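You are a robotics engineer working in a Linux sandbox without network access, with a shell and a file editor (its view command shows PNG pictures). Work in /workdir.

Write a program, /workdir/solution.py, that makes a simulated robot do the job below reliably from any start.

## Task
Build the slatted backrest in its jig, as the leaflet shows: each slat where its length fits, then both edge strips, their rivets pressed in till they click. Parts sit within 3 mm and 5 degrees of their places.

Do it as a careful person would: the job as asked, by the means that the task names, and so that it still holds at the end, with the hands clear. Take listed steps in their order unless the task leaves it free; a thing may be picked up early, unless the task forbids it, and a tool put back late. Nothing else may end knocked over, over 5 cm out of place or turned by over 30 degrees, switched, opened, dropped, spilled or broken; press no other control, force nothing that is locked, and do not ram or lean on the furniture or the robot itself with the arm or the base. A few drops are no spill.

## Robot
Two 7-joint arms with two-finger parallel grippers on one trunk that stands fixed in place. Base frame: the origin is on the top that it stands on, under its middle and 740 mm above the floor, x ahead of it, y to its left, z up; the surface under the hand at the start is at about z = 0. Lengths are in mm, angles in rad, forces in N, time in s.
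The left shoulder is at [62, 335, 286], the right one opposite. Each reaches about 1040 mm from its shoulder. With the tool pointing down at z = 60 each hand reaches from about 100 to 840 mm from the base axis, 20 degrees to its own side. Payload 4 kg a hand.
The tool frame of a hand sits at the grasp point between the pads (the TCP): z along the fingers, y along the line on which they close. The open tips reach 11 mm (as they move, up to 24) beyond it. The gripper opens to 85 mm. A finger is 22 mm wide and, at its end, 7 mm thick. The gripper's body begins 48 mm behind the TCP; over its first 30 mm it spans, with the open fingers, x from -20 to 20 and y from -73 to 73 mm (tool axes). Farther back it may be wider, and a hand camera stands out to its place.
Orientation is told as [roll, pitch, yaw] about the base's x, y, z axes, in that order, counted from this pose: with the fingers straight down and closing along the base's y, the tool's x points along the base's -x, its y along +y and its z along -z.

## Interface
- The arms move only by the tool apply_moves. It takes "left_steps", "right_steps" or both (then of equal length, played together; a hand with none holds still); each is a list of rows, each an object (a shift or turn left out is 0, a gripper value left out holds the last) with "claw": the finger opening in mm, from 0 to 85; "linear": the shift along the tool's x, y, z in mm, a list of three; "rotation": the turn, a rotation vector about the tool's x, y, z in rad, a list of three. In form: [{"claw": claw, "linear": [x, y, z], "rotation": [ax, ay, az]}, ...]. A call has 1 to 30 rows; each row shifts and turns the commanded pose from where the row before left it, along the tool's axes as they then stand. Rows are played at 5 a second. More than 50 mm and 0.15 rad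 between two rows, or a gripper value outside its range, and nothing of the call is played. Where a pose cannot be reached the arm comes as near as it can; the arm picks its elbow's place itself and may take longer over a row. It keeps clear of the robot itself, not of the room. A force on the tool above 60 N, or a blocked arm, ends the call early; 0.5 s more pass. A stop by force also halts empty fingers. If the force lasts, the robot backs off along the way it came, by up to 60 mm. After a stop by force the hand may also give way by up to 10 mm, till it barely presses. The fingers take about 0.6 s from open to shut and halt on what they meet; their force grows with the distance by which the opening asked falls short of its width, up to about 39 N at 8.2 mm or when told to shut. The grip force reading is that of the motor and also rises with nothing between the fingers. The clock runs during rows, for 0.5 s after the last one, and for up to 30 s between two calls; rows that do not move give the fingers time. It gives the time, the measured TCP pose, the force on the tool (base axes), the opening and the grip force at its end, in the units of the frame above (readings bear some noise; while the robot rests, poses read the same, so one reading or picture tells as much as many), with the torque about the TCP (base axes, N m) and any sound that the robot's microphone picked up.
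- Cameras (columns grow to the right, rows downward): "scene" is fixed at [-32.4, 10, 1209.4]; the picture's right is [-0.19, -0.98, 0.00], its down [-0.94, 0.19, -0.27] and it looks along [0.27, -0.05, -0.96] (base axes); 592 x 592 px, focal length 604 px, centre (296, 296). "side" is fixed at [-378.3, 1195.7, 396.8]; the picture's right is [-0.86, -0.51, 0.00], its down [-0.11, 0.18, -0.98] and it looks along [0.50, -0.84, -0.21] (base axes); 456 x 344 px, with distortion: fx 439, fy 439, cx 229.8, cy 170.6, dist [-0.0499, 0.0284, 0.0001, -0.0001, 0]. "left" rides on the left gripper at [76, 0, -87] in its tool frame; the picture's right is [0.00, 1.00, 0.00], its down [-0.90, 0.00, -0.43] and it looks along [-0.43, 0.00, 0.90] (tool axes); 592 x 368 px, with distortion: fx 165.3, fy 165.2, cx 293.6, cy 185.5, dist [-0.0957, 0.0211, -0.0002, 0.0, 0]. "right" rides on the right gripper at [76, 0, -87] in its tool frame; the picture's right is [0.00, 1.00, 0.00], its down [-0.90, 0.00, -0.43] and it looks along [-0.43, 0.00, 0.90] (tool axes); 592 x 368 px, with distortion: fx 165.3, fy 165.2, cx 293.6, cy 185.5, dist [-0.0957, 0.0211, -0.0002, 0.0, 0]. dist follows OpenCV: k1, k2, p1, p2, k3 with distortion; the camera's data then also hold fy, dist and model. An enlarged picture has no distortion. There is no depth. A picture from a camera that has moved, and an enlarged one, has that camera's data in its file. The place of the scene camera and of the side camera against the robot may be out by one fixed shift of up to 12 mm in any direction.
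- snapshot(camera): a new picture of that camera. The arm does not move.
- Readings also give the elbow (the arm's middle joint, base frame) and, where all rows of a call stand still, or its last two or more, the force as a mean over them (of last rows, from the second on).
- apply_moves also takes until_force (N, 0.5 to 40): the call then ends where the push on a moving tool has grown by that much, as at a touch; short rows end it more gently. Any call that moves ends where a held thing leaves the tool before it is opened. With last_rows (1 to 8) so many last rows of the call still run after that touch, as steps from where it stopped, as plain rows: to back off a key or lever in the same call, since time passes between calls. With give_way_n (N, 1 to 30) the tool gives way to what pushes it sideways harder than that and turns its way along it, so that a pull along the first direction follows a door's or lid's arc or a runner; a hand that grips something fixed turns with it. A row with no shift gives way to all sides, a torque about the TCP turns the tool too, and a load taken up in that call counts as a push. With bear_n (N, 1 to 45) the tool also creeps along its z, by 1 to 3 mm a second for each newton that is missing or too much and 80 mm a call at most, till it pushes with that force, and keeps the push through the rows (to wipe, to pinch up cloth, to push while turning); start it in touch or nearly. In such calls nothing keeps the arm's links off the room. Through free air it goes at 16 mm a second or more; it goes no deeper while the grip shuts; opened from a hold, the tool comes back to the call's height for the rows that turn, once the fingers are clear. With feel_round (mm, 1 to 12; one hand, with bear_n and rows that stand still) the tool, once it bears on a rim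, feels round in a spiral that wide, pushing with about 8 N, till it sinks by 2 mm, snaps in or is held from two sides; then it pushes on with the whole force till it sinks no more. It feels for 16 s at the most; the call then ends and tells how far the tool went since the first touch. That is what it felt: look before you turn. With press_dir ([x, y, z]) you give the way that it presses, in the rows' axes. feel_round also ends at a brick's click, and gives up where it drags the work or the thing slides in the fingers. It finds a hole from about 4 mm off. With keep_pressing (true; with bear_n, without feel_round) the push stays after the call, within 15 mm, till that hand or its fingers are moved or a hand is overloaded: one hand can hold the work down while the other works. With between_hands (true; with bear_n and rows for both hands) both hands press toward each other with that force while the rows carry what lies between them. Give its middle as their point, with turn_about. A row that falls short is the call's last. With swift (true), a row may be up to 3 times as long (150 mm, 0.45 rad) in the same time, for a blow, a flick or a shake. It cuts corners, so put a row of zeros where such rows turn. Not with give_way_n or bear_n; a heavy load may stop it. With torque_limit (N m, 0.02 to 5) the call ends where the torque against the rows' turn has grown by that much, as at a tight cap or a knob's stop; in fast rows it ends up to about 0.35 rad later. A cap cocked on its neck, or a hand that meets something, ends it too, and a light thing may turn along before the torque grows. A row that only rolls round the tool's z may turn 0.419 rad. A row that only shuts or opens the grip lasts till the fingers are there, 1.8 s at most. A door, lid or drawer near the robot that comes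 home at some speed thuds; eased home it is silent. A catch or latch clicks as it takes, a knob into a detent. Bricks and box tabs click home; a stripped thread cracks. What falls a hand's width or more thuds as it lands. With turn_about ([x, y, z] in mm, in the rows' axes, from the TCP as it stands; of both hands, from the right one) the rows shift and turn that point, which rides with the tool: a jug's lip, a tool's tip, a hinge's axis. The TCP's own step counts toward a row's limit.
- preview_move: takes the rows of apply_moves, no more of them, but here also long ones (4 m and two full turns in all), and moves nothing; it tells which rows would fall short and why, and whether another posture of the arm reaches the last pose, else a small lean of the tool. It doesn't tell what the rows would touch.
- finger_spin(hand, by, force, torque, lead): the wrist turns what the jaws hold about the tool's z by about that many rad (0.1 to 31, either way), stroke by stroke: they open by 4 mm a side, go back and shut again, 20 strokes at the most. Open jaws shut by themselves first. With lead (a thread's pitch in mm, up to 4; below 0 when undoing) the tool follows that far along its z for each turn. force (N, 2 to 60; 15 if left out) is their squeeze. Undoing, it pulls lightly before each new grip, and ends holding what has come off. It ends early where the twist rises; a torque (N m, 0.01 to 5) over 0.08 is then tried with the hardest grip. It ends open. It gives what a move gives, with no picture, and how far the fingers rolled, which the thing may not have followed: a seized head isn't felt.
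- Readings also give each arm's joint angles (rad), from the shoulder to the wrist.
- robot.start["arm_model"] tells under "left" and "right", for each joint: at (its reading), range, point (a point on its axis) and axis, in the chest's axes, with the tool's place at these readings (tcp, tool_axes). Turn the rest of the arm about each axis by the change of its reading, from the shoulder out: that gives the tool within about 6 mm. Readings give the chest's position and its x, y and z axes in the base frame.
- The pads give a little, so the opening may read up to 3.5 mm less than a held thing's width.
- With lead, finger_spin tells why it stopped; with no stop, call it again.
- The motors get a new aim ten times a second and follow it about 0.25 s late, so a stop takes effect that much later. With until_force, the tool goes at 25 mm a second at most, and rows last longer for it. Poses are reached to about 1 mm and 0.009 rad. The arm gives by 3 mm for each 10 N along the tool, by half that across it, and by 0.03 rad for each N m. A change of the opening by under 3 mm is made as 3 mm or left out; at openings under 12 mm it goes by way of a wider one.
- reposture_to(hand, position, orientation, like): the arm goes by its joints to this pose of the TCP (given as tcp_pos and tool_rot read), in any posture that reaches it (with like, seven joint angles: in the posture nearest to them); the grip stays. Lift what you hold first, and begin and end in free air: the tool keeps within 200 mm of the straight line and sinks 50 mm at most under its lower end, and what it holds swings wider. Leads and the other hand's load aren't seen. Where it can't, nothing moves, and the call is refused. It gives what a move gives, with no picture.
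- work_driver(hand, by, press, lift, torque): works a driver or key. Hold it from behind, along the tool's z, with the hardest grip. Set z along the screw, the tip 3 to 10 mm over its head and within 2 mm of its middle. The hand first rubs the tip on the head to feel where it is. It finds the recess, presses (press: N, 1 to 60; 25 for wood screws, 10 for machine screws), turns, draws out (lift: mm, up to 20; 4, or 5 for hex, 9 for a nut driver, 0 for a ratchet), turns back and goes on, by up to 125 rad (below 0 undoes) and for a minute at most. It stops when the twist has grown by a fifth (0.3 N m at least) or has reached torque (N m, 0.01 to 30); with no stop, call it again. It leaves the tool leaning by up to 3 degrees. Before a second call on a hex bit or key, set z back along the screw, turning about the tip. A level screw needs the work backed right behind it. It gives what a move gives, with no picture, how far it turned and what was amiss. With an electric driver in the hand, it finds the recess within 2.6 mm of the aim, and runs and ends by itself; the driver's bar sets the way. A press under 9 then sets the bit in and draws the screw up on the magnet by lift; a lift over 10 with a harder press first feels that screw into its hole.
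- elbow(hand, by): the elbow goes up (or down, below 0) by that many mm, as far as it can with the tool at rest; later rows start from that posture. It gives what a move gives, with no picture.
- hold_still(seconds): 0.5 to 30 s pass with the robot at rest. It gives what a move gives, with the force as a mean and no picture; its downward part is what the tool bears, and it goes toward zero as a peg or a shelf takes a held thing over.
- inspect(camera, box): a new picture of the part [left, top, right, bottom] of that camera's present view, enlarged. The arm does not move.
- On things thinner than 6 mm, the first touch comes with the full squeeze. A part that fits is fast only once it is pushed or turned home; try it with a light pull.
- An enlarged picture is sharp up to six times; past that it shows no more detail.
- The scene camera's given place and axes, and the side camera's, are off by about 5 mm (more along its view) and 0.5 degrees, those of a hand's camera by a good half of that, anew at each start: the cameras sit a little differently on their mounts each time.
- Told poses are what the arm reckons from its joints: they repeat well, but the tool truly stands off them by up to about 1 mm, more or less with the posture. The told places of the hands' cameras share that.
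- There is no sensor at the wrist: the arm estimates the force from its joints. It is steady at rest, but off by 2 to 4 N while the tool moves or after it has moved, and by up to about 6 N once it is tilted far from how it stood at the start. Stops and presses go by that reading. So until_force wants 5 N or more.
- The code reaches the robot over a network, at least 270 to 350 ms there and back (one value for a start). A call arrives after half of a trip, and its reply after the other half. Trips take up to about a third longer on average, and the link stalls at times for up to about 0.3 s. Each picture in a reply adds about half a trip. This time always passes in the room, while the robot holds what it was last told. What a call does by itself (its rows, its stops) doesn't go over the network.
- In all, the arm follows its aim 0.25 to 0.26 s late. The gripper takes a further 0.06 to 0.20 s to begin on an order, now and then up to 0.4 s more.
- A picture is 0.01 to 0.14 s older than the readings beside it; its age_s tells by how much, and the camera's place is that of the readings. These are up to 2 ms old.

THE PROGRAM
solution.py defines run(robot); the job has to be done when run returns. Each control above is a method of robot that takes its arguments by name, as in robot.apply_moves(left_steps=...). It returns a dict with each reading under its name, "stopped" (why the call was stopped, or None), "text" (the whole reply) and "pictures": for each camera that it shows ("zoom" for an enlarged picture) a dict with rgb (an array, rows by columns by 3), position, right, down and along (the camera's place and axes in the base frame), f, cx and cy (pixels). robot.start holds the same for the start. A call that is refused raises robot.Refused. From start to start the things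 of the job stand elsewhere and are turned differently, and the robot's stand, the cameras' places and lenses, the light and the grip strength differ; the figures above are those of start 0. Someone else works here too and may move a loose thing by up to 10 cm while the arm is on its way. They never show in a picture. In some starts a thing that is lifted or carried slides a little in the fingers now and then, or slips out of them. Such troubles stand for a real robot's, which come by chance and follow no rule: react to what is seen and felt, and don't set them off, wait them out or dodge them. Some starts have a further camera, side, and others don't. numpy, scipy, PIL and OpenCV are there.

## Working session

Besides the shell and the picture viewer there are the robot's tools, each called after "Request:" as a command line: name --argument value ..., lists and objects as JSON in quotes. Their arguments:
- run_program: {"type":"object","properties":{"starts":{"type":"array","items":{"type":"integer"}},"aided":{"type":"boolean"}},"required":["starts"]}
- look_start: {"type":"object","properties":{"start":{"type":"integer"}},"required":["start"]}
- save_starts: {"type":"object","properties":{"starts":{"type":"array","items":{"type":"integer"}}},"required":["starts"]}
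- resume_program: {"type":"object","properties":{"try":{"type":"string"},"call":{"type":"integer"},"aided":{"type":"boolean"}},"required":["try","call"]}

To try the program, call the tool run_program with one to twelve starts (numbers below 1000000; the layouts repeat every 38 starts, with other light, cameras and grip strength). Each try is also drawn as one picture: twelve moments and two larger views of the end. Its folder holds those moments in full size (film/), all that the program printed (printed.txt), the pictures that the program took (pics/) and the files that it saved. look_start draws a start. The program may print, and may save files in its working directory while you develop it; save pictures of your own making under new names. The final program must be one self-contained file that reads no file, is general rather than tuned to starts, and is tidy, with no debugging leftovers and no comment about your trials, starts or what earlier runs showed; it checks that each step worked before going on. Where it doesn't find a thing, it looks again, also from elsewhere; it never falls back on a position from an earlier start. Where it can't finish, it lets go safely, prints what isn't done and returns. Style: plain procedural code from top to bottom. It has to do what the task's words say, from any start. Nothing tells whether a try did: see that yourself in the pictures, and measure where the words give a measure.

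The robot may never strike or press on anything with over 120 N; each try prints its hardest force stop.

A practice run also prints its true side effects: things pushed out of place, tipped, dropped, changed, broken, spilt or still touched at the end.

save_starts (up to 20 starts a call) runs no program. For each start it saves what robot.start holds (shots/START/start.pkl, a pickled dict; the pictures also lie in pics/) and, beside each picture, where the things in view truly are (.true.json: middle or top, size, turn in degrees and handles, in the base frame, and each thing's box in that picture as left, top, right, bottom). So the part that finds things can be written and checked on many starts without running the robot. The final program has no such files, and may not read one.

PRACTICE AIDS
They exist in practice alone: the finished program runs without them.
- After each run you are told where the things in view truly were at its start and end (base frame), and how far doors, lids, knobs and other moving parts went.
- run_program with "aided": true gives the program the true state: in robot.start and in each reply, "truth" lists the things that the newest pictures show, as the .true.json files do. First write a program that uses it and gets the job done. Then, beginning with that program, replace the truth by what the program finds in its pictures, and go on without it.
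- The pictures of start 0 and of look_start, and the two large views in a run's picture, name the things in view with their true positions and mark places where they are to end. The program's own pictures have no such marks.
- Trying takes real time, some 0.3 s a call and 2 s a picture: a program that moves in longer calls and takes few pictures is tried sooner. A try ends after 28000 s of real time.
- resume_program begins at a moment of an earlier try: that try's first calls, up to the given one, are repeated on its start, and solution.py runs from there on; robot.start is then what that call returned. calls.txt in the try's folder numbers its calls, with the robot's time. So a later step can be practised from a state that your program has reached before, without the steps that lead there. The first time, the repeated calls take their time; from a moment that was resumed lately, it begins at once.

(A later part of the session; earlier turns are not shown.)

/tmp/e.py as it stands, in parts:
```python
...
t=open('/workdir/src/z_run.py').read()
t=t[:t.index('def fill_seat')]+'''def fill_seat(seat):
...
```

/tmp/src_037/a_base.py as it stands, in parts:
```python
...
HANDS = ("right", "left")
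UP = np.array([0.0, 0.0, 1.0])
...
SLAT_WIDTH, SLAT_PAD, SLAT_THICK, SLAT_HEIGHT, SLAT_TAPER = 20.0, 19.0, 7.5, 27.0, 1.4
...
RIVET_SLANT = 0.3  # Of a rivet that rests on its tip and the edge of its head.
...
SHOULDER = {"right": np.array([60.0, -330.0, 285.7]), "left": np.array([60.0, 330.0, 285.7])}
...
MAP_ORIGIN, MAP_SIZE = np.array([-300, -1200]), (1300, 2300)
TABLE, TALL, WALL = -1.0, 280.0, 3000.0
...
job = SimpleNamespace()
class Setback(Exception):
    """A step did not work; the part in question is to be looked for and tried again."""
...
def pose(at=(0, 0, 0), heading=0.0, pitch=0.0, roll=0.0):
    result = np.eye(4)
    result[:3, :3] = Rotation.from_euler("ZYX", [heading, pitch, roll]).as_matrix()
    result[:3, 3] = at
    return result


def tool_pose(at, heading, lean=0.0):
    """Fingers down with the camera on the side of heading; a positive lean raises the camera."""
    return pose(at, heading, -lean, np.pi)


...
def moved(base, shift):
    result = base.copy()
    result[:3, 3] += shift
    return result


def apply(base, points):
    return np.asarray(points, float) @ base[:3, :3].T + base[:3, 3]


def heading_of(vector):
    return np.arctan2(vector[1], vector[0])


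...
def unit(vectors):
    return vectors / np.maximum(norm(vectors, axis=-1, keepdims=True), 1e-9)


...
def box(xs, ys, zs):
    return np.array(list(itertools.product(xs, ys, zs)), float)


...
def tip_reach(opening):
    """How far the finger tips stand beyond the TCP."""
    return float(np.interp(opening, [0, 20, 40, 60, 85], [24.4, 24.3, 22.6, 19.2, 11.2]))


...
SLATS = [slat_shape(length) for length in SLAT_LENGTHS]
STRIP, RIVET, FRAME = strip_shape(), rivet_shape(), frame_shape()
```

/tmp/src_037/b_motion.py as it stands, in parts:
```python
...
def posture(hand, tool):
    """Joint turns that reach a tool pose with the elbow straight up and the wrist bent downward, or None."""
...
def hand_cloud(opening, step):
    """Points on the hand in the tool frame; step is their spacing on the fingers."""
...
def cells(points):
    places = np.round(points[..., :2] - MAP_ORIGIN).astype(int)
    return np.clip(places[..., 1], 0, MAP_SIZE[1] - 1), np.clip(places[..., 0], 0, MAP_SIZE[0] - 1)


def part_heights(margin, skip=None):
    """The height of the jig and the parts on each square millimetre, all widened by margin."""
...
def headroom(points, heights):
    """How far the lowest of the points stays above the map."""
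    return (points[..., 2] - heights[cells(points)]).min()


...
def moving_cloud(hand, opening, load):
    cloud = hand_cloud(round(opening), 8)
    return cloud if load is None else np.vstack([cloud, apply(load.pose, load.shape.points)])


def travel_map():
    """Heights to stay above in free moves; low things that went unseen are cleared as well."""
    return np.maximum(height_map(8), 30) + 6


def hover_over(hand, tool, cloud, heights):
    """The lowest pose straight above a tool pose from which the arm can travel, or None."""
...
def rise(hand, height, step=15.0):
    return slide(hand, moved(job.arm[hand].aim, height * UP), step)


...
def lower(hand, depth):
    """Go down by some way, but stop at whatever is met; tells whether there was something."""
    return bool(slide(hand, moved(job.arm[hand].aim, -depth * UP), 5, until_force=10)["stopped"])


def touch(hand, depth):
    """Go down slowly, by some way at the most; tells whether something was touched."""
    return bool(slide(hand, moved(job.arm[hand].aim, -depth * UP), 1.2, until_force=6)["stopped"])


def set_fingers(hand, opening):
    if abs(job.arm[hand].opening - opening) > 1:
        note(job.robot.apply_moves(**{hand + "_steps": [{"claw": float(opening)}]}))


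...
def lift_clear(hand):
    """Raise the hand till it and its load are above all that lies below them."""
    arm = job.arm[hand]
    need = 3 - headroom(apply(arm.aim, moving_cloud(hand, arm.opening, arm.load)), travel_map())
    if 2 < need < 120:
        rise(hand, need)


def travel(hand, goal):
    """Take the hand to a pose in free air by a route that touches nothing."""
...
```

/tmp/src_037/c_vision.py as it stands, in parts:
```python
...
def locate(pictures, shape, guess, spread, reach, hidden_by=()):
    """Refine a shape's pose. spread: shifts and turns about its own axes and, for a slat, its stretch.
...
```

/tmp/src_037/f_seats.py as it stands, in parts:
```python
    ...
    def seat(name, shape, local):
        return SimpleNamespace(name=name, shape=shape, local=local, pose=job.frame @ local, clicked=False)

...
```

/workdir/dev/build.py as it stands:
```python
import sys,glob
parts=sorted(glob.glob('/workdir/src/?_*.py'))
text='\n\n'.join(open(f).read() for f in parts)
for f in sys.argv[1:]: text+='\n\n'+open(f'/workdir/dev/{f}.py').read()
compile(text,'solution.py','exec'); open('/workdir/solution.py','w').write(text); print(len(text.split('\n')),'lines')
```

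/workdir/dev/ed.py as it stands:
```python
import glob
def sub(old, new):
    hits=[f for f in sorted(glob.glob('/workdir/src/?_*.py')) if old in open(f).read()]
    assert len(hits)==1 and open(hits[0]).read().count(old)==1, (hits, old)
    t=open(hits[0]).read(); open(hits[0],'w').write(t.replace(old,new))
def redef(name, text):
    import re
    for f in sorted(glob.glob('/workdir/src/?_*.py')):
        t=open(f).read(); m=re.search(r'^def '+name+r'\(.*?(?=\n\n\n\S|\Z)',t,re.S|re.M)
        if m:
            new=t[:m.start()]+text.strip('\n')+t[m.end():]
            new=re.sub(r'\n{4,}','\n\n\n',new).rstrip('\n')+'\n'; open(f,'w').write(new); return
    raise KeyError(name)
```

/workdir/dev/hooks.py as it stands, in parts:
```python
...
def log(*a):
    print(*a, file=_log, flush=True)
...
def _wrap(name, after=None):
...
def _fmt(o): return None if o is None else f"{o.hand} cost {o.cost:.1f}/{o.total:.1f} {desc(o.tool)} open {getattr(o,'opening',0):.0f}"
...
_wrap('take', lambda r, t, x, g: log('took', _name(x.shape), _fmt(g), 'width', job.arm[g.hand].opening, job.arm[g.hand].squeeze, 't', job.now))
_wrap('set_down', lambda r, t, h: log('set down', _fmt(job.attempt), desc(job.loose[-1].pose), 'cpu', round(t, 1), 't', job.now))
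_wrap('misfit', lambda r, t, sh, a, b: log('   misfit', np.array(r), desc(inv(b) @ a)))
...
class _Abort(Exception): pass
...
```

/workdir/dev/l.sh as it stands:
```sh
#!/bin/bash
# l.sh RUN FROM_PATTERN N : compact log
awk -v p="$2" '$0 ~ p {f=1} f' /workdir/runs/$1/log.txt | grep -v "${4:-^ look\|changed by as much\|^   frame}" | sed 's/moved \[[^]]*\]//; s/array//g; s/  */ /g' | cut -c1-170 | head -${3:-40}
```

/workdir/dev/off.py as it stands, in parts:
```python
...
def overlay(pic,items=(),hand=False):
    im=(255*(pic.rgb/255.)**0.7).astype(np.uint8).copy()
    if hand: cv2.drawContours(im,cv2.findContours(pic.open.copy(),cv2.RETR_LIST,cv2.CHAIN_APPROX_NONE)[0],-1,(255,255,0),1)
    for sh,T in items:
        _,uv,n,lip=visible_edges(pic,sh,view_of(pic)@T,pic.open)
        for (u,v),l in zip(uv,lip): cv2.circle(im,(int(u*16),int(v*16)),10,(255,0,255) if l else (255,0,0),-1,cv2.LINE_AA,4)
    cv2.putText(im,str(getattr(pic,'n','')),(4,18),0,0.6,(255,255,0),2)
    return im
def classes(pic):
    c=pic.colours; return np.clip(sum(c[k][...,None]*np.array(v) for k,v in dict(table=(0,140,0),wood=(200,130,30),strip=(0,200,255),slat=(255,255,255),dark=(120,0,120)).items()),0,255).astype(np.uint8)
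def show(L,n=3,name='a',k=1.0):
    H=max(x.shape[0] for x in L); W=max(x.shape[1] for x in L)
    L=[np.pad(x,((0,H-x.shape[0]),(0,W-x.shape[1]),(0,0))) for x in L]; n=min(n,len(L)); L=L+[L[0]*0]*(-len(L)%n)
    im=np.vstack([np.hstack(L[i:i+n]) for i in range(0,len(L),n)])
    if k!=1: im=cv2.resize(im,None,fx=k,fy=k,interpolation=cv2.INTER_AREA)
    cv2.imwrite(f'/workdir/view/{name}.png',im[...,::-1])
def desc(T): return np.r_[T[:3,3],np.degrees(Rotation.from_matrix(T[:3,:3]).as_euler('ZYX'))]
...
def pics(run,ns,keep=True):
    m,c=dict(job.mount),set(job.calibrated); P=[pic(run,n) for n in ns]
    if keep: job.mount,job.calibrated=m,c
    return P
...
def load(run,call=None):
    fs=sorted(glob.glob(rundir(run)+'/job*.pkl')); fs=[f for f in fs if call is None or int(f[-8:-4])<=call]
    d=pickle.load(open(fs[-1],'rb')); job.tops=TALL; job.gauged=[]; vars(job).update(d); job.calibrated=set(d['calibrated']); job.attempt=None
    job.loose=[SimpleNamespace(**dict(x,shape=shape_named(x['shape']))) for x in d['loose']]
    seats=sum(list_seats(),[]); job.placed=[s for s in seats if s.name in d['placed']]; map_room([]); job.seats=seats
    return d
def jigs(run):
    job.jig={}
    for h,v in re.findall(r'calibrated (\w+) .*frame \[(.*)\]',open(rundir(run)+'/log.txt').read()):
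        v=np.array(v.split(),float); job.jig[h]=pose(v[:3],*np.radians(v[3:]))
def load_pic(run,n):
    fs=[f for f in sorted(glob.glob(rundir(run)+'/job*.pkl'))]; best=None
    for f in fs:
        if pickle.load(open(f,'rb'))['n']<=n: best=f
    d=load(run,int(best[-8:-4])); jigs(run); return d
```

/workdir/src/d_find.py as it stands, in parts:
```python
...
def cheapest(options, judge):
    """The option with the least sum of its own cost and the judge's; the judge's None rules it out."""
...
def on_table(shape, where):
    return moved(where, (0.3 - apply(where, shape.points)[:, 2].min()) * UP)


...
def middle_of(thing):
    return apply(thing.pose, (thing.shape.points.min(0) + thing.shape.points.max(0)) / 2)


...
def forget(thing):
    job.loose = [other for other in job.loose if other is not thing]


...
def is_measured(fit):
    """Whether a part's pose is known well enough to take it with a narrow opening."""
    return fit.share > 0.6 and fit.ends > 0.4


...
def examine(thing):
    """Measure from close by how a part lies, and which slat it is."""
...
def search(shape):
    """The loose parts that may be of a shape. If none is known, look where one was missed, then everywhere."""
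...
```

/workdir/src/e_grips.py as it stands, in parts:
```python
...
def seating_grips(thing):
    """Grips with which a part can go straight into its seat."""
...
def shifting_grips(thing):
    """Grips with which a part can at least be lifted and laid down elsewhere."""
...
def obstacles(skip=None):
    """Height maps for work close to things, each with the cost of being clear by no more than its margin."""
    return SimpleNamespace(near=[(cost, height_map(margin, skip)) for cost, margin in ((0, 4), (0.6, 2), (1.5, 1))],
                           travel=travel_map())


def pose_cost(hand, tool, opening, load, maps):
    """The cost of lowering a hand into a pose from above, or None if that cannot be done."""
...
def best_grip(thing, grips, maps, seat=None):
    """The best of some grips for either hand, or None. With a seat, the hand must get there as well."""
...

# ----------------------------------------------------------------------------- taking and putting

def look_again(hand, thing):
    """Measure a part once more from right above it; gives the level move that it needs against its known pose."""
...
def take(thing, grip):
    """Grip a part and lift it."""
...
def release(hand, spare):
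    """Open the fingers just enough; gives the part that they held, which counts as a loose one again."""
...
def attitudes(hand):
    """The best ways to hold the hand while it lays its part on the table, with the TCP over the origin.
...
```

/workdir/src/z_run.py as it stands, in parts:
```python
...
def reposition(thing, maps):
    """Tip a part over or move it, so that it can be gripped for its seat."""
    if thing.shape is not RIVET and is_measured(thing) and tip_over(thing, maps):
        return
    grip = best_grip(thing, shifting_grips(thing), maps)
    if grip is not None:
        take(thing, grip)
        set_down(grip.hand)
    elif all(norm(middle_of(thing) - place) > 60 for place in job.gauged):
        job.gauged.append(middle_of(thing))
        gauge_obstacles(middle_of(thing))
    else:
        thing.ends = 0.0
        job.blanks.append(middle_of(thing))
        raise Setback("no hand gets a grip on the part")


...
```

View /workdir/runs/037_start41/film.png

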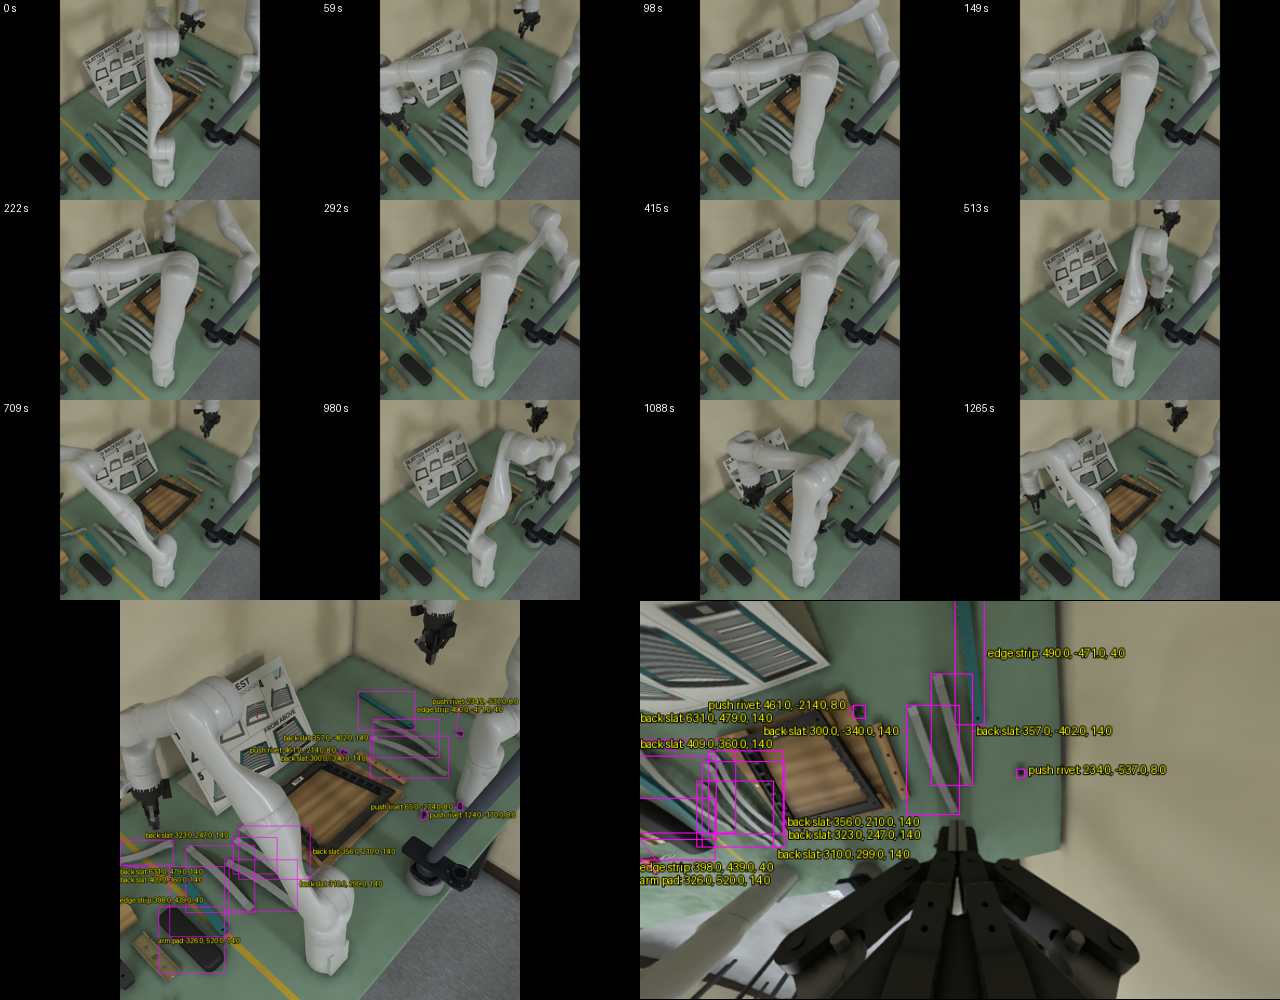

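```bash
cd /workdir; dev/l.sh 037_start41 'pic 56 call' 400 '^   frame\|changed by as much\|^    fit\|^ look\|^  part\|^  plan' | head -60; cat > /tmp/w1.py <<'EOF'
exec(open('/workdir/dev/off.py').read())
L=[]
for ns,T in (((23,24,25),pose((607,-312,10.3),*np.radians((150.75,0,-90)))),((33,34,35),pose((142.1,83.4,10),*np.radians((87.13,0,90))))):
    load_pic('037_start41',ns[0]); P=pics('037_start41',ns)
    f=locate(P,SLATS[0],T,(6,4,4,.05,.05,.05,.05),10); print(desc(f.pose),f.share,f.ends,f.stretch)
    f=locate(P,SLATS[0],f.pose,(1,1,1,.02,.01,.01),1.5); print(desc(f.pose),f.share,f.ends,f.stretch)
    for p in P: print(locate([p],SLATS[0],f.pose,(1,1,1,.02,.01,.01),1.5).share)
    L+=[overlay(p,[(SLATS[0],f.pose)]) for p in P]+[classes(p) for p in P]
show(L,3)
EOF
python /tmp/w1.py
```

```text
== slat 1 pic 56 call 232 t 611.0
examined slat0 [609.62 499.95 10.3 56.89 0. -90. ] 0.70/0.50 cpu 6.7
 misfit [534.51 -6.13] [ 516.2 -160.05 -6.13 -32.83 0. -90. ]
 touch True [545.7 415.6 43.8] [2.2 1. 0.5]
tipped True [609.62 499.95 10.3 56.89 0. -90. ] left cost 0.0/0.0 [545.64 415.58 44.4 -33.11 0. 180. ] open 0 t 677.6
== slat 1 pic 61 call 256 t 677.6
examined slat0 [615.79 496.69 10.3 54.98 0. -90. ] 0.69/0.69 cpu 6.2
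 misfit [533.41 -6.13] [ 512.97 -166.23 -6.13 -34.74 0. -90. ]
 touch True [549.2 414.5 43.9] [ 1.6 1.2 -2.2]
tipped True [615.79 496.69 10.3 54.98 0. -90. ] left cost 0.0/0.0 [549.03 414.5 44.4 -35.02 0. 180. ] open 0 t 734.3
== slat 1 pic 66 call 277 t 734.3
examined slat0 [619.33 494.35 10.3 52.54 0. -90. ] 0.74/0.67 cpu 5.7
 misfit [533.95 -6.13] [ 510.65 -169.78 -6.13 -37.18 0. -90. ]
 touch True [549.6 415.1 43.8] [ 0.9 1.2 -0.8]
tipped True [619.33 494.35 10.3 52.54 0. -90. ] left cost 0.0/0.0 [549.13 415.07 44.4 -37.46 0. 180. ] open 0 t 789.0
== slat 1 pic 71 call 298 t 789.0
examined slat0 [619.61 494.26 10.3 52.55 0. -90. ] 0.74/0.60 cpu 6.2
 misfit [533.84 -6.13] [ 510.56 -170.07 -6.13 -37.16 0. -90. ]
 touch True [549.9 415.1 43.9] [0.3 0.8 0.1]
tipped True [619.61 494.26 10.3 52.55 0. -90. ] left cost 0.0/0.0 [549.44 414.96 44.4 -37.45 0. 180. ] open 0 t 842.8
== slat 1 pic 76 call 318 t 842.8
examined slat0 [623.32 490.92 10.3 50.38 0. -90. ] 0.70/0.67 cpu 6.1
 misfit [533.2 -6.13] [ 507.24 -173.8 -6.13 -39.33 0. -90. ]
 touch True [550.5 414. 43.6] [-0.7 1.3 1.5]
tipped True [623.32 490.92 10.3 50.38 0. -90. ] left cost 0.0/0.0 [550.19 414.33 44.4 -39.62 0. 180. ] open 0 t 898.7
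== slat 1 pic 81 call 339 t 898.7
examined slat0 [614.2 498.52 10.32 39.61 -0.14 -84.63] 0.50/0.00 cpu 6.8
took slat0 left cost 2.2/2.2 [605.75 521.22 24.85 39.61 0. 180. ] open 34 width 7.6 38.3 t 946.3
set down left cost 4.0/5.5 [ 165. -125. 24.94 -90. 0. 180. ] open 0 [ 142.33 -117.84 18.61 -89.82 -1.06 -84.52] cpu 1.8 t 961.6
== slat 1 pic 86 call 365 t 961.6
examined slat0 [ 139.07 -121.23 11.83 93.12 0.53 91.17] 0.50/0.00 cpu 7.3
took slat0 left cost 2.2/2.2 [ 161.57 -112.02 23.64 -86.88 0. 180. ] open 32 width 7.6 37.7 t 1017.9
set down left cost 6.1/6.1 [ 165. 15. 26.61 -90. 2.86 -180. ] open 0 [142.22 7.3 16.66 90.13 -1.47 91.28] cpu 1.8 t 1029.6
== slat 1 pic 91 call 391 t 1029.6
examined slat0 [142.17 8.93 10.62 85.11 0.35 90.08] 0.50/0.00 cpu 7.7
took slat0 right cost 2.7/2.7 [165.74 14.9 25.9 85.11 0. 180. ] open 32 width 7.6 37.7 t 1080.2
set down right cost 5.6/5.6 [165. 90. 25.59 90. 0. 180. ] open 0 [142.03 81.67 10.49 89.82 0.47 89.96] cpu 1.9 t 1091.0
== slat 1 pic 96 call 413 t 1091.0
examined slat0 [140.89 84.77 10.3 87.86 0. 90. ] 0.62/0.52 cpu 6.3
 misfit [310.35 -6.13] [ 98.72 306.63 -6.13 -1.86 0. 90. ]
tipped False [140.89 84.77 10.3 87.86 0. 90. ] t 1124.5
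!! take Setback: the part slipped out of the fingers pic 103 t 1151.6
!!!! slat 1 the part slipped out of the fingers pic 103 t 1151.6
== slat 1 pic 103 call 433 t 1151.6
 reply 1179.3 ['heard: thud', 'stopped (right hand): the held thing left the tool; the commanded pose is now the measured one']
!! travel Setback: the arm was stopped on its way pic 107 t 1179.3
!! examine Setback: the part does not lie where it was seen pic 108 t 1181.6
!!!! slat 1 the part does not lie where it was seen pic 108 t 1181.6
== slat 1 pic 108 call 445 t 1181.6
examined slat0 [408.53 52.54 36.07 9.19 -6.84 179.7 ] 0.86/0.09 cpu 7.6
 misfit [163.59 33.29] [ 67.61 38.78 19.64 -80.57 -6.84 179.7 ]
took slat0 left cost 2.4/2.4 [ 495.24 66.53 52.12 -170.81 0. 180. ] open 44 width 20.1 37.5 t 1242.1
set down left cost 14.9/16.4 [585. 400. 33.85 60. -5.73 180. ] open 0 [ 629.9 477.18 30.59 -119.7 -0.02 179.82] cpu 2.0 t 1262.5
[ 607.08 -311.79    8.01  150.46    0.01  -89.93] 0.6331058020477816 0.4583333333333333 1.006577132392611
[ 607.06 -311.76    8.    150.49   -0.03  -90.48] 0.6535162950257289 0.4375 1.0000000003054124
0.6221198156682027
0.8532608695652174
0.5652173913043478
[142.26  83.53   7.7   87.11  -0.04  88.07] 0.7528830313014827 0.4375 1.013504688175493
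[142.52  83.15   7.79  87.04  -0.01  87.81] 0.66996699669967 0.125 1.0000000000017837
0.9146919431279621
0.8858695652173914
0.47282608695652173
```

View /workdir/view/a.png

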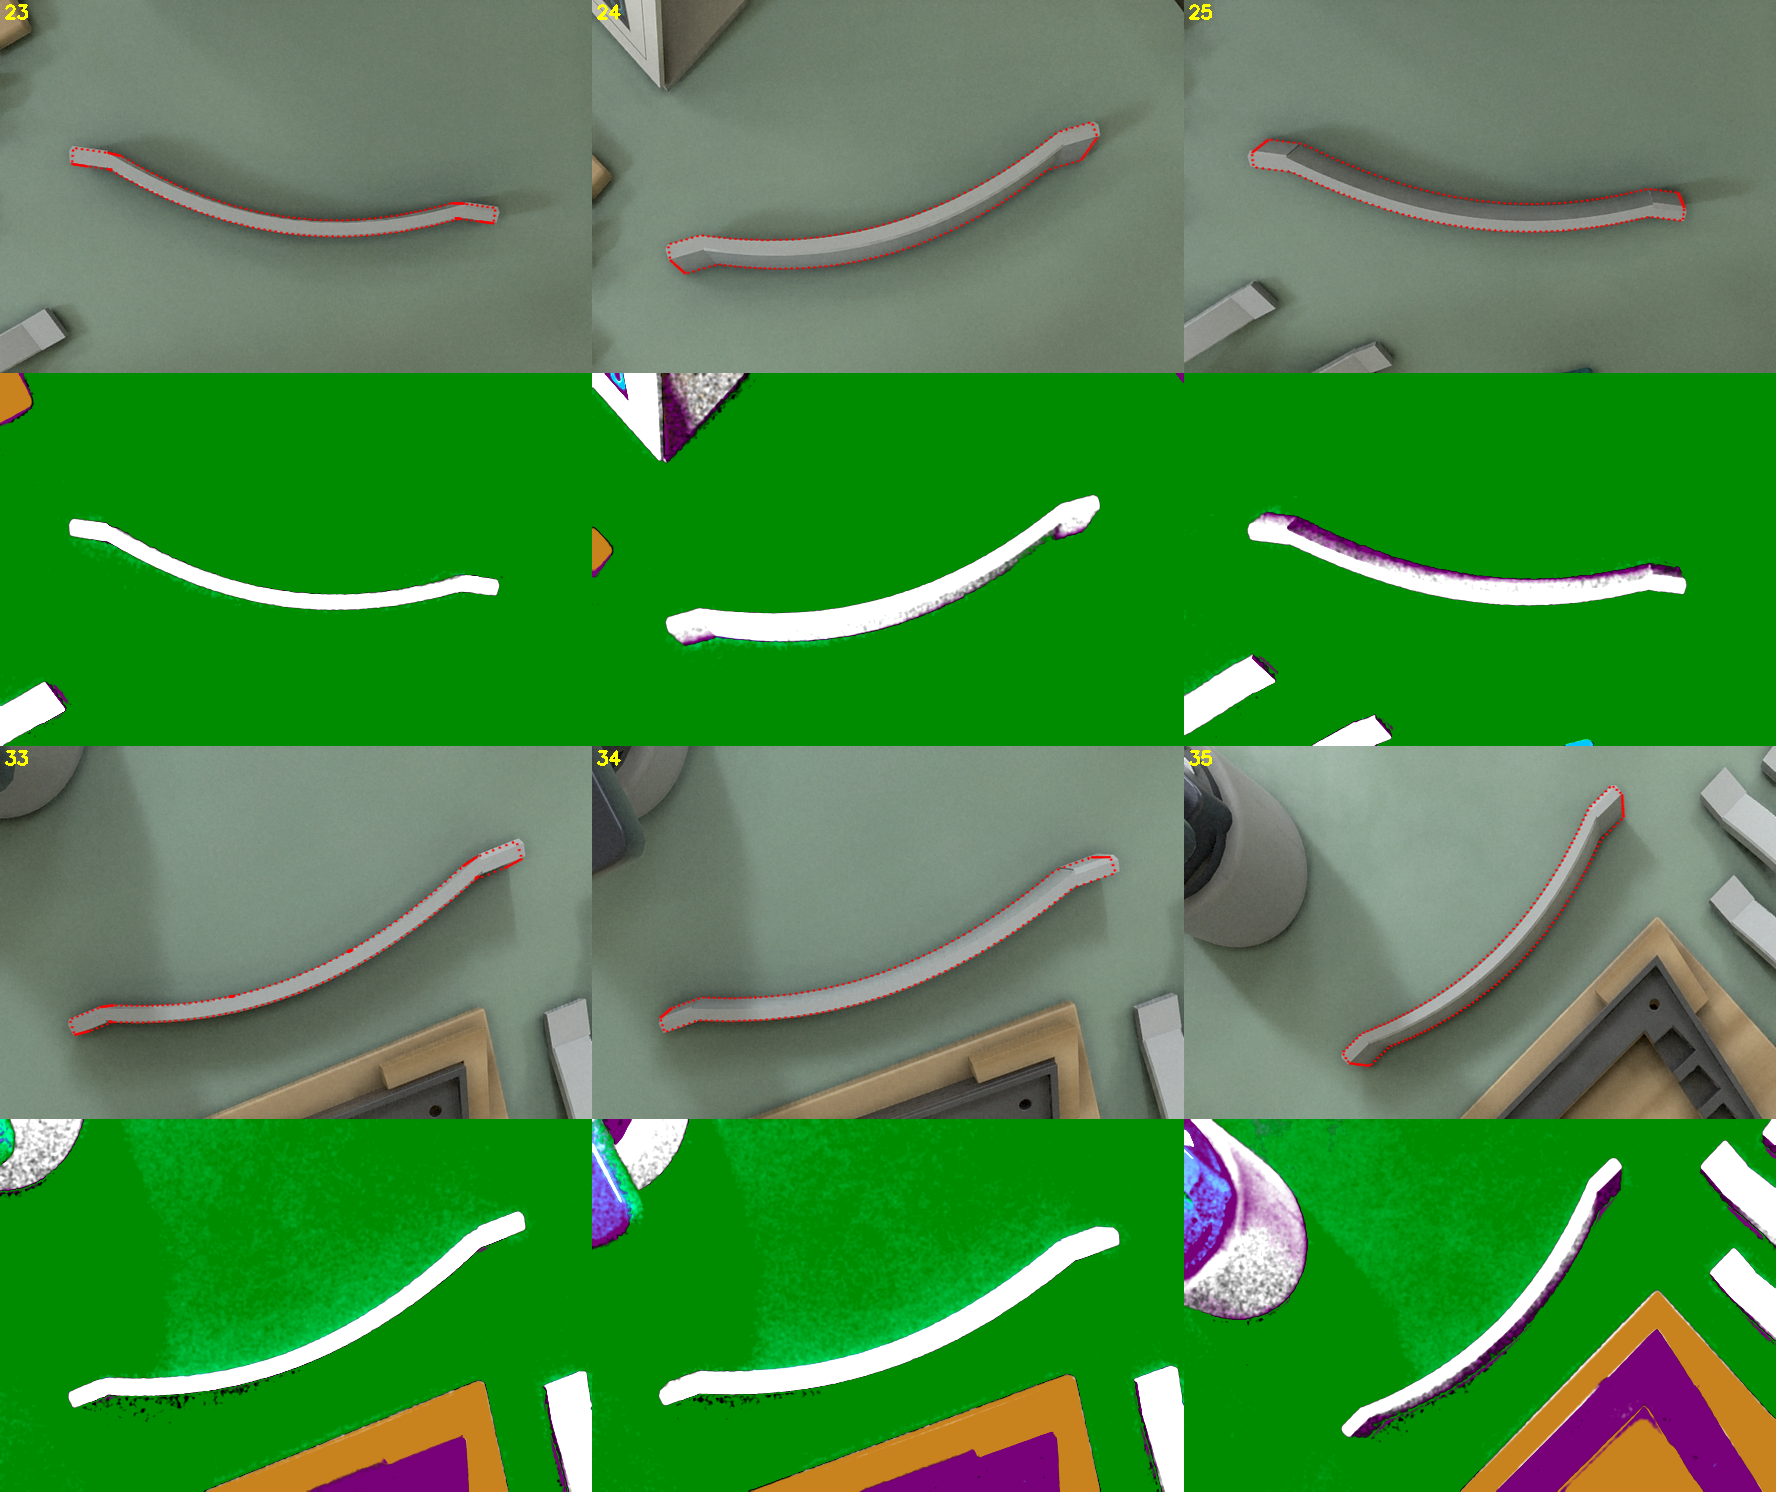

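```bash
cd /workdir; dev/l.sh 037_start41 'pic 96 call' 60 '^   frame\|^  part' | tail -32; sed -n '395,435p' runs/037_start41/calls.txt | cut -c1-200
```

```text
 look right pic 97 [ 27.8 133.2 312.9 89.87 0.11 -179.89] [ 1.65 0.38 -0.02 1.37 0.01 1.4 0.06] cpu 0.3 t 1097.0
 look left pic 98 [ 86.3 113. 190.9 -22.21 -0.11 -179.89] [-1.24 -0.04 -0.2 2.33 -0.01 0.86 -1.04] cpu 0.4 t 1111.2
 look left pic 99 [ 169.1 169.5 217. -179.89 17.19 179.89] [-1.49 -0.22 0.03 2.42 0.38 0.95 1.45] cpu 0.2 t 1120.1
 look left pic 100 [ 322. 102.1 172. -157.71 -17.19 179.71] [-0.49 0.39 -0.02 1.89 -0.26 1.06 2.39] cpu 0.2 t 1124.5
examined slat0 [140.89 84.77 10.3 87.86 0. 90. ] 0.62/0.52 cpu 6.3
 misfit [310.35 -6.13] [ 98.72 306.63 -6.13 -1.86 0. 90. ]
tipped False [140.89 84.77 10.3 87.86 0. 90. ] t 1124.5
 fit slat0 pics [101, 102] [141.66 83.85 9.48 87.82 0.02 89.27] 0.74/0.50
!! take Setback: the part slipped out of the fingers pic 103 t 1151.6
!!!! slat 1 the part slipped out of the fingers pic 103 t 1151.6
== slat 1 pic 103 call 433 t 1151.6
 look right pic 103 [141.5 7.2 313.7 89.99 0. 179.89] [ 1.25 0.1 0.09 1.73 -0.01 1.31 -0.23] cpu 0.3 t 1155.0
 look right pic 104 [ 292.4 13.3 312.9 67.3 -0.11 -179.89] [ 0.96 0.26 0.02 1.54 -0. 1.34 -0.2 ] cpu 0.3 t 1157.9
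 look right pic 105 [201.7 -0.2 221.9 22.32 0. 179.77] [ 1.19 0.22 -0.03 1.9 0.01 1.02 0.77] cpu 0.4 t 1168.3
 look right pic 106 [219.7 -40.3 248.9 134.79 17.13 179.83] [ 1.27 0.22 0.04 1.85 -0.28 1.23 -0.93] cpu 0.3 t 1174.9
 reply 1179.3 ['heard: thud', 'stopped (right hand): the held thing left the tool; the commanded pose is now the measured one']
!! travel Setback: the arm was stopped on its way pic 107 t 1179.3
 look right pic 107 [437.1 11.2 203.3 157.48 -17.3 179.89] [ 0.58 0.67 -0. 1.28 0.26 1.37 -2.24] cpu 0.4 t 1181.6
!! examine Setback: the part does not lie where it was seen pic 108 t 1181.6
!!!! slat 1 the part does not lie where it was seen pic 108 t 1181.6
== slat 1 pic 108 call 445 t 1181.6
 look right pic 108 [346.3 28.9 312.8 180. 0. 179.77] [ 0.84 0.36 0.07 1.39 -0.02 1.39 -2.23] cpu 0.2 t 1189.7
 look right pic 109 [219.1 156.8 312.7 180. -0.11 180. ] [ 1.24 0.5 0.02 1.18 -0.01 1.46 -1.88] cpu 0.3 t 1192.5
 look right pic 110 [ 460. -1.7 204.9 135.08 0. -179.77] [ 0.66 0.58 0.04 1.4 -0.02 1.17 -1.66] cpu 0.3 t 1199.7
 look right pic 111 [476. 104.3 231.5 134.91 17.19 179.89] [ 0.97 0.79 -0.03 0.95 -0.28 1.45 -1.37] cpu 0.4 t 1205.2
 look right pic 112 [ 439.1 -101.8 186.7 135.31 -17.07 179.71] [ 0.32 0.52 0.05 1.62 0.27 1.14 -2.13] cpu 0.2 t 1209.1
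examined slat0 [408.53 52.54 36.07 9.19 -6.84 179.7 ] 0.86/0.09 cpu 7.6
 misfit [163.59 33.29] [ 67.61 38.78 19.64 -80.57 -6.84 179.7 ]
 plan left [([ 351., 154., 340., -121., 0., 180.]), ([ 495., 67., 61., -171., 0., 180.])] 0.1
took slat0 left cost 2.4/2.4 [ 495.24 66.53 52.12 -170.81 0. 180. ] open 44 width 20.1 37.5 t 1242.1
 plan left [([324., 352., 90., 5., 0., 180.]), ([585., 400., 73., 60., -6., 180.])] 0.4
set down left cost 14.9/16.4 [585. 400. 33.85 60. -5.73 180. ] open 0 [ 629.9 477.18 30.59 -119.7 -0.02 179.82] cpu 2.0 t 1262.5
395 1036.1 s inspect
396 1043.4 s reposture_to
397 1043.7 s inspect
398 1046.8 s reposture_to
399 1047.1 s inspect
400 1051.8 s reposture_to
401 1052.1 s inspect
402 1060.6 s apply_moves
403 1069.0 s reposture_to
404 1074.0 s reposture_to
405 1075.0 s apply_moves
406 1077.4 s apply_moves
407 1078.7 s apply_moves
408 1080.2 s apply_moves
409 1083.6 s reposture_to
410 1086.0 s apply_moves
411 1087.5 s apply_moves
412 1089.9 s apply_moves
413 1091.0 s apply_moves
414 1094.3 s reposture_to
415 1094.6 s inspect
416 1097.0 s reposture_to
417 1097.3 s inspect
418 1106.5 s reposture_to
419 1111.2 s reposture_to
420 1111.5 s inspect
421 1120.1 s reposture_to
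422 1120.5 s inspect
423 1124.5 s reposture_to
424 1124.8 s inspect
425 1131.9 s apply_moves
426 1140.0 s reposture_to
427 1144.3 s reposture_to
428 1144.7 s inspect
429 1145.1 s inspect
430 1146.4 s apply_moves
431 1148.9 s apply_moves
432 1150.1 s apply_moves
433 1151.6 s apply_moves
434 1155.0 s reposture_to
435 1155.4 s inspect
```

```bash
cd /workdir; cat > /tmp/e2.py <<'EOF'
exec(open('/workdir/dev/ed.py').read())
redef('check_load','''
def check_load(hand, reply):
    """Raise a setback if the part in the hand has slipped out or turned over."""
    arm = job.arm[hand]
    if arm.load is None:
        return
    if "left the tool" in (reply["stopped"] or "") or arm.opening < 2.5:
        job.missed_at, job.attempt, arm.load = (arm.tool @ arm.load.pose)[:3, 3], None, None
        raise Setback("the part slipped out of the fingers")
    if arm.opening < 0.6 * arm.load.width:
        arm.load.width = arm.opening
        raise Setback("the part turned in the fingers")
''')
EOF
python /tmp/e2.py; cat > /tmp/w2.py <<'EOF'
exec(open('/workdir/dev/off.py').read())
load('037_start41',445); jigs('033_start41')
def P(v): return pose(v[:3],*np.radians(v[3:]))
hand='left'; arm=job.arm[hand]; arm.tool=P([495.24,66.53,52.12,-170.81,0,180]); arm.opening=20.1
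arm.load=SimpleNamespace(shape=SLATS[0],pose=inv(arm.tool)@P([408.53,52.54,36.07,9.19,-6.84,179.7]),width=20.1)
job.loose=[x for x in job.loose if x.shape is not SLATS[0]]
maps=obstacles(); free=np.maximum(part_heights(20),job.room_for_links)<=TABLE
import collections
for hand in HANDS:
  job.arm[hand].load=arm.load; job.arm[hand].opening=20.1
  for way in attitudes(hand):
    print(hand,round(way.cost,1),desc(way.tool),desc(way.part)); C=collections.Counter()
    for spot in box(np.arange(165, 620, 35), SHOULDER[hand][1] + np.arange(-525, 526, 35), [0]):
        if not free[cells(spot)]: continue
        for h in np.arange(12)*np.pi/6:
            pl=pose(spot,h); tool=pl@way.tool; part=pl@way.part
            if not free[cells(apply(part,SLATS[0].points))].all(): C['part']+=1; continue
            if headroom(apply(tool,hand_cloud(25,2)),maps.near[-1][1])<=1.2: C['hand']+=1; continue
            if posture(hand,tool) is None: C['posture']+=1; continue
            if pose_cost(hand,tool,25,arm.load,maps) is None: C['hover']+=1; continue
            if pose_cost(hand,moved(tool,pl[:3,:3]@way.back),25,None,maps) is None: C['back']+=1; continue
            C['ok']+=1
    print('   ',dict(C))
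EOF
python /tmp/w2.py
```

```text
right 11.2 [  0.     0.    33.85   0.    -5.73 180.  ] [  88.99   -0.04   26.65 -180.     -1.11  179.7 ]
    {'part': 1169, 'posture': 23, 'ok': 20}
right 1.7 [   0.      0.     31.72   -2.24   -1.78 -128.4 ] [  88.52    9.09   24.45 -176.88   -2.47  128.07]
    {'part': 1167, 'hand': 26, 'back': 9, 'posture': 5, 'ok': 3, 'hover': 2}
right 1.7 [  0.     0.    31.81   2.24  -1.78 128.4 ] [  88.52   -9.14   24.6   176.88   -2.47 -128.67]
    {'part': 1167, 'hand': 37, 'back': 5, 'posture': 3}
left 11.2 [  0.     0.    33.85   0.    -5.73 180.  ] [  88.99   -0.04   26.65 -180.     -1.11  179.7 ]
    {'part': 620, 'posture': 19, 'ok': 9}
left 1.7 [   0.      0.     31.72   -2.24   -1.78 -128.4 ] [  88.52    9.09   24.45 -176.88   -2.47  128.07]
    {'part': 627, 'hand': 18, 'back': 1, 'posture': 2}
left 1.7 [  0.     0.    31.81   2.24  -1.78 128.4 ] [  88.52   -9.14   24.6   176.88   -2.47 -128.67]
    {'part': 626, 'hand': 17, 'back': 1, 'posture': 4}
```

```bash
cd /workdir; cat > /tmp/w3.py <<'EOF'
exec(open('/workdir/dev/off.py').read())
L=[]
for run,call in (('037_start41',445),('033_start40',100),('033_start48',100),('033_start42',100),('033_start44',100),('033_start50',100)):
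    load(run,call)
    im=np.zeros(job.room.shape+(3,),np.uint8); im[job.room>TABLE]=(90,90,90); im[job.room>=WALL]=(40,40,40)
    im[(job.room<=TABLE)]=(0,90,0); im[np.maximum(part_heights(20),job.room_for_links)<=TABLE]=(0,200,0); im[part_heights(0)>TABLE]=(255,255,255)
    for h in HANDS:
        for r in (260,700): cv2.circle(im,tuple((SHOULDER[h][:2]-MAP_ORIGIN).astype(int).tolist()),r,(255,255,0),3)
    L.append(im.transpose(1,0,2)[::-1,::-1][100:1150,150:2150][::3,::3])
show(L,2)
EOF
python /tmp/w3.py
```

```text
(no output)
```

View /workdir/view/a.png

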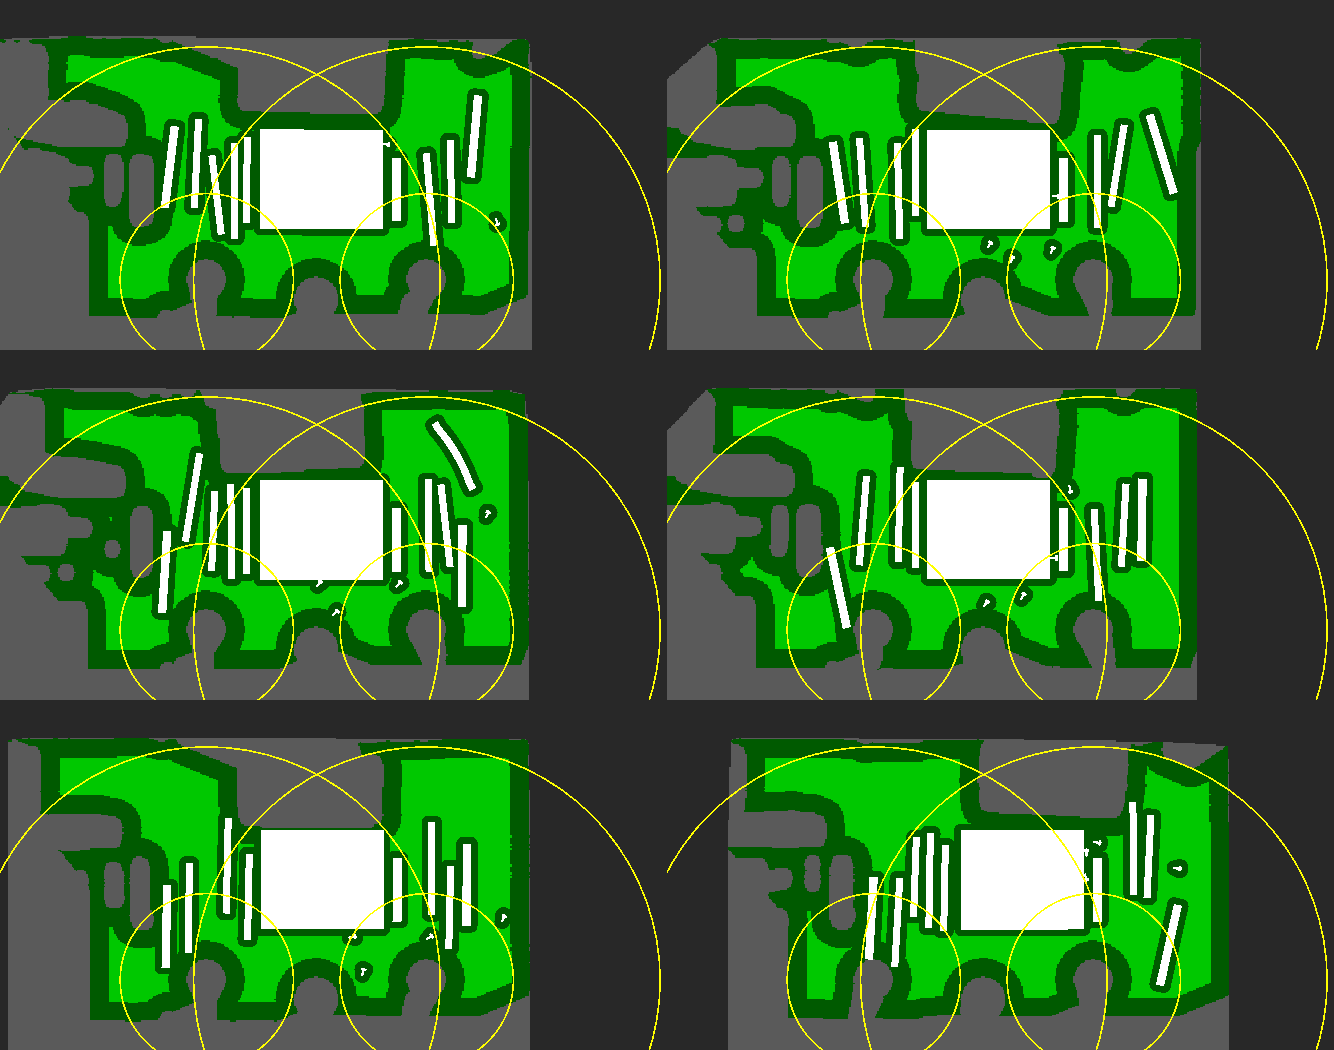

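```bash
cd /workdir; cat > /tmp/e3.py <<'EOF'
exec(open('/workdir/dev/ed.py').read())
redef('set_down','''
def cost_of_lying(shape, where, maps):
    """How hard it will be to go on with a part once it has settled from a pose."""
    heading, _, roll = Rotation.from_matrix(where[:3, :3]).as_euler("ZYX")
    roll = round(2 * roll / np.pi) * np.pi / 2 * (shape is not RIVET)
    lying = SimpleNamespace(shape=shape, pose=on_table(shape, pose(where[:3, 3], heading, RIVET_SLANT * (shape is RIVET), roll)))
    grips = [grip for grip in seating_grips(lying) if grip.opening > shape.width + 10 and grip.cost < 2.4]
    step = best_grip(lying, grips, maps) or best_tipping(lying, maps)
    return 4 if step is None else step.total - step.cost


def set_down(hand):
    """Lay the part in the hand on a free spot, as well as can be for taking it again."""
    arm, maps = job.arm[hand], obstacles()
    shape, options = arm.load.shape, []
    free, roomy = (np.maximum(part_heights(margin), job.room_for_links) <= TABLE for margin in (20, 45))
    spots = box(np.arange(165, 750, 30), SHOULDER[hand][1] + np.arange(-540, 541, 30), [0])
    costs = (norm((spots - job.frame[:3, 3])[:, :2], axis=1) / 150 + norm((spots - arm.tool[:3, 3])[:, :2], axis=1) / 600
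             + sum(1.5 * (norm(spots - used, axis=1) < 60) for used in job.spots))
    for way, heading in itertools.product(attitudes(hand), np.arange(0, 2 * np.pi, np.pi / (6 if shape is RIVET else 12))):
        turn = pose(heading=heading)
        under = cells(spots[:, None] + apply(turn @ way.part, shape.points[::7]))
        options += [SimpleNamespace(cost=cost + way.cost + 1.5 * (not has_room), hand=hand, way=way, place=moved(turn, spot))
                    for spot, cost, fits, has_room in zip(spots, costs, free[under].all(1), roomy[under].all(1)) if fits]

    def judge(option, allowed):
        option.tool, option.back = option.place @ option.way.tool, option.place[:3, :3] @ option.way.back
        cost = pose_cost(hand, option.tool, arm.opening + 5, arm.load, maps)
        if cost is None or pose_cost(hand, moved(option.tool, option.back), arm.opening + 5, None, maps) is None:
            return None
        for error in (0, -0.3, 0.3) if shape is RIVET else (0,):
            if cost < allowed:
                cost += cost_of_lying(shape, option.place @ pose(heading=error) @ option.way.part, maps)
        return cost

    job.attempt = spot = cheapest(options, judge)
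    if spot is None:
        raise Setback("there is no free spot on the table")
    travel(hand, hover_over(hand, spot.tool, moving_cloud(hand, arm.opening, arm.load), maps.travel))
    lower(hand, arm.tool[2, 3] - spot.tool[2, 3])
    job.spots.append(spot.place[:3, 3])
    part = release(hand, 5)
    if shape is not RIVET and part.pose[2, 2] < 0.9:
        job.missed_at = middle_of(part)
    slide(hand, moved(arm.aim, spot.back), 4)
    lift_clear(hand)
''')
redef('tip_over','''
def tip_over(thing, push):
    """Roll a bar from its side onto its lower face: the shut finger tips bear on an end and draw it over."""
    hand, arm = push.hand, job.arm[push.hand]
    job.attempt = push
    lift_clear(hand)
    set_fingers(hand, 0)
    travel(hand, hover_over(hand, push.tool, moving_cloud(hand, 0, None), travel_map()))
    job.missed_at = middle_of(thing)
    forget(thing)
    lower(hand, arm.tool[2, 3] - push.tool[2, 3] - 4)
    if not touch(hand, 9):
        raise Setback("the part does not lie where it was seen")
    slide(hand, arm.aim, rest=4, bear_n=8)
    slide(hand, moved(arm.aim, push.stroke), 1.0, bear_n=8)
    arm.aim = arm.tool
    rise(hand, 30, 6)
    lift_clear(hand)
''')
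sub('''

# ----------------------------------------------------------------------------- taking and putting''','''

def best_tipping(thing, maps):
    """The best way to tip over a bar that lies on its side on the open table, or None."""
    shape = thing.shape
    if shape is RIVET or abs(thing.pose[2, 1]) < 0.98:
        return None
    stroke = -unit(thing.pose[:3, 2] * [1, 1, 0]) * (shape.width + SLAT_THICK)
    swept = apply(thing.pose, shape.points) + np.linspace(0, stroke, 4)[:, None]
    if swept[..., 2].min() > 4 or maps.near[0][1][cells(swept)].max() > TABLE:
        return None
    options = []
    for end, turn in itertools.product((-1, 1), np.arange(4) * np.pi / 2):
        foot = apply(thing.pose, [end * (shape.length / 2 - 10), 0, SLAT_THICK / 2]) * [1, 1, 0]
        tool = tool_pose(foot + (shape.width + tip_reach(0)) * UP, heading_of(stroke) + turn)
        options += [SimpleNamespace(cost=2 * abs(np.sin(turn)), hand=hand, tool=tool, stroke=stroke) for hand in job.calibrated]

    def judge(push, allowed):
        costs = [pose_cost(push.hand, moved(push.tool, shift), 0, None, maps) for shift in (0, stroke - 15 * UP)]
        return None if None in costs else max(costs)

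    return cheapest(options, judge)


# ----------------------------------------------------------------------------- taking and putting''')
sub('''    if thing.shape is not RIVET and is_measured(thing) and tip_over(thing, maps):
        return
    grip = best_grip(thing, shifting_grips(thing), maps)
    if grip is not None:
''','''    if push := best_tipping(thing, maps):
        tip_over(thing, push)
    elif grip := best_grip(thing, shifting_grips(thing), maps):
''')
EOF
python /tmp/e3.py; cat > dev/x8.py <<'EOF'
# test only: lay slats on their side or back first, then let the program deal with them
_fill8 = fill_seat; _done8 = set()
def fill_seat(seat):
    k = int(seat.name[-1])
    if seat.name.startswith('strip') or k > 4 or _n8.count(seat.name) > 5: raise _Abort()
    _n8.append(seat.name)
    if seat.name not in _done8:
        _done8.add(seat.name)
        thing = [t for t in search(seat.shape) if t.shape is seat.shape][0]
        maps = obstacles(thing); grip = best_grip(thing, shifting_grips(thing), maps); take(thing, grip)
        arm = job.arm[grip.hand]
        global attitudes
        old = attitudes
        def rolled(hand):
            ways = []
            for roll in (0.8, -0.8):
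                tool = pose(roll=roll) @ tool_pose((0, 0, 0), 0, 0); part = tool @ arm.load.pose
                hs = apply(part, thing.shape.points)[:, 2]
                h = 0.6 - min(apply(tool, hand_cloud(round(arm.opening + 5), 99))[:, 2].min(), hs.min() + 1)
                ways.append(SimpleNamespace(cost=0, back=unit(tool[:3, 2] * [1, 1, 0]) * -55, tool=moved(tool, h * UP), part=moved(part, h * UP)))
            return ways
        attitudes = rolled
        try: set_down(grip.hand)
        finally: attitudes = old
        if k % 2 == 0:
            thing = examine([t for t in search(seat.shape) if t.shape is seat.shape][0]); print(seat.name, 'laid', desc(thing.pose))
            fake = SimpleNamespace(shape=SimpleNamespace(points=box((-9, 9), (-10, 10), (0, 7.5)), length=20, width=20), pose=thing.pose @ pose((0, 0, 27), roll=np.pi))
            push = best_tipping(fake, obstacles(thing)); print('reverse', push is not None)
            if push: tip_over(fake, push); forget(thing)
    _fill8(seat)
_n8 = []
EOF
cat >> dev/hooks.py <<'EOF'
_wrap('tip_over', lambda r, t, x, p: log('tipped', desc(x.pose), _fmt(p), 't', job.now))
_wrap('gauge_obstacles', lambda r, t, p: log('gauged', p, 't', job.now))
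_slide = slide
def slide(hand, target, step=15.0, rest=0, **options):
    r = _slide(hand, target, step, rest, **options)
    if 'bear_n' in options: log('   bear', job.arm[hand].tool[:3, 3], job.arm[hand].force)
    return r
EOF
python dev/build.py hooks _state x8
```

```text
2151 lines
```

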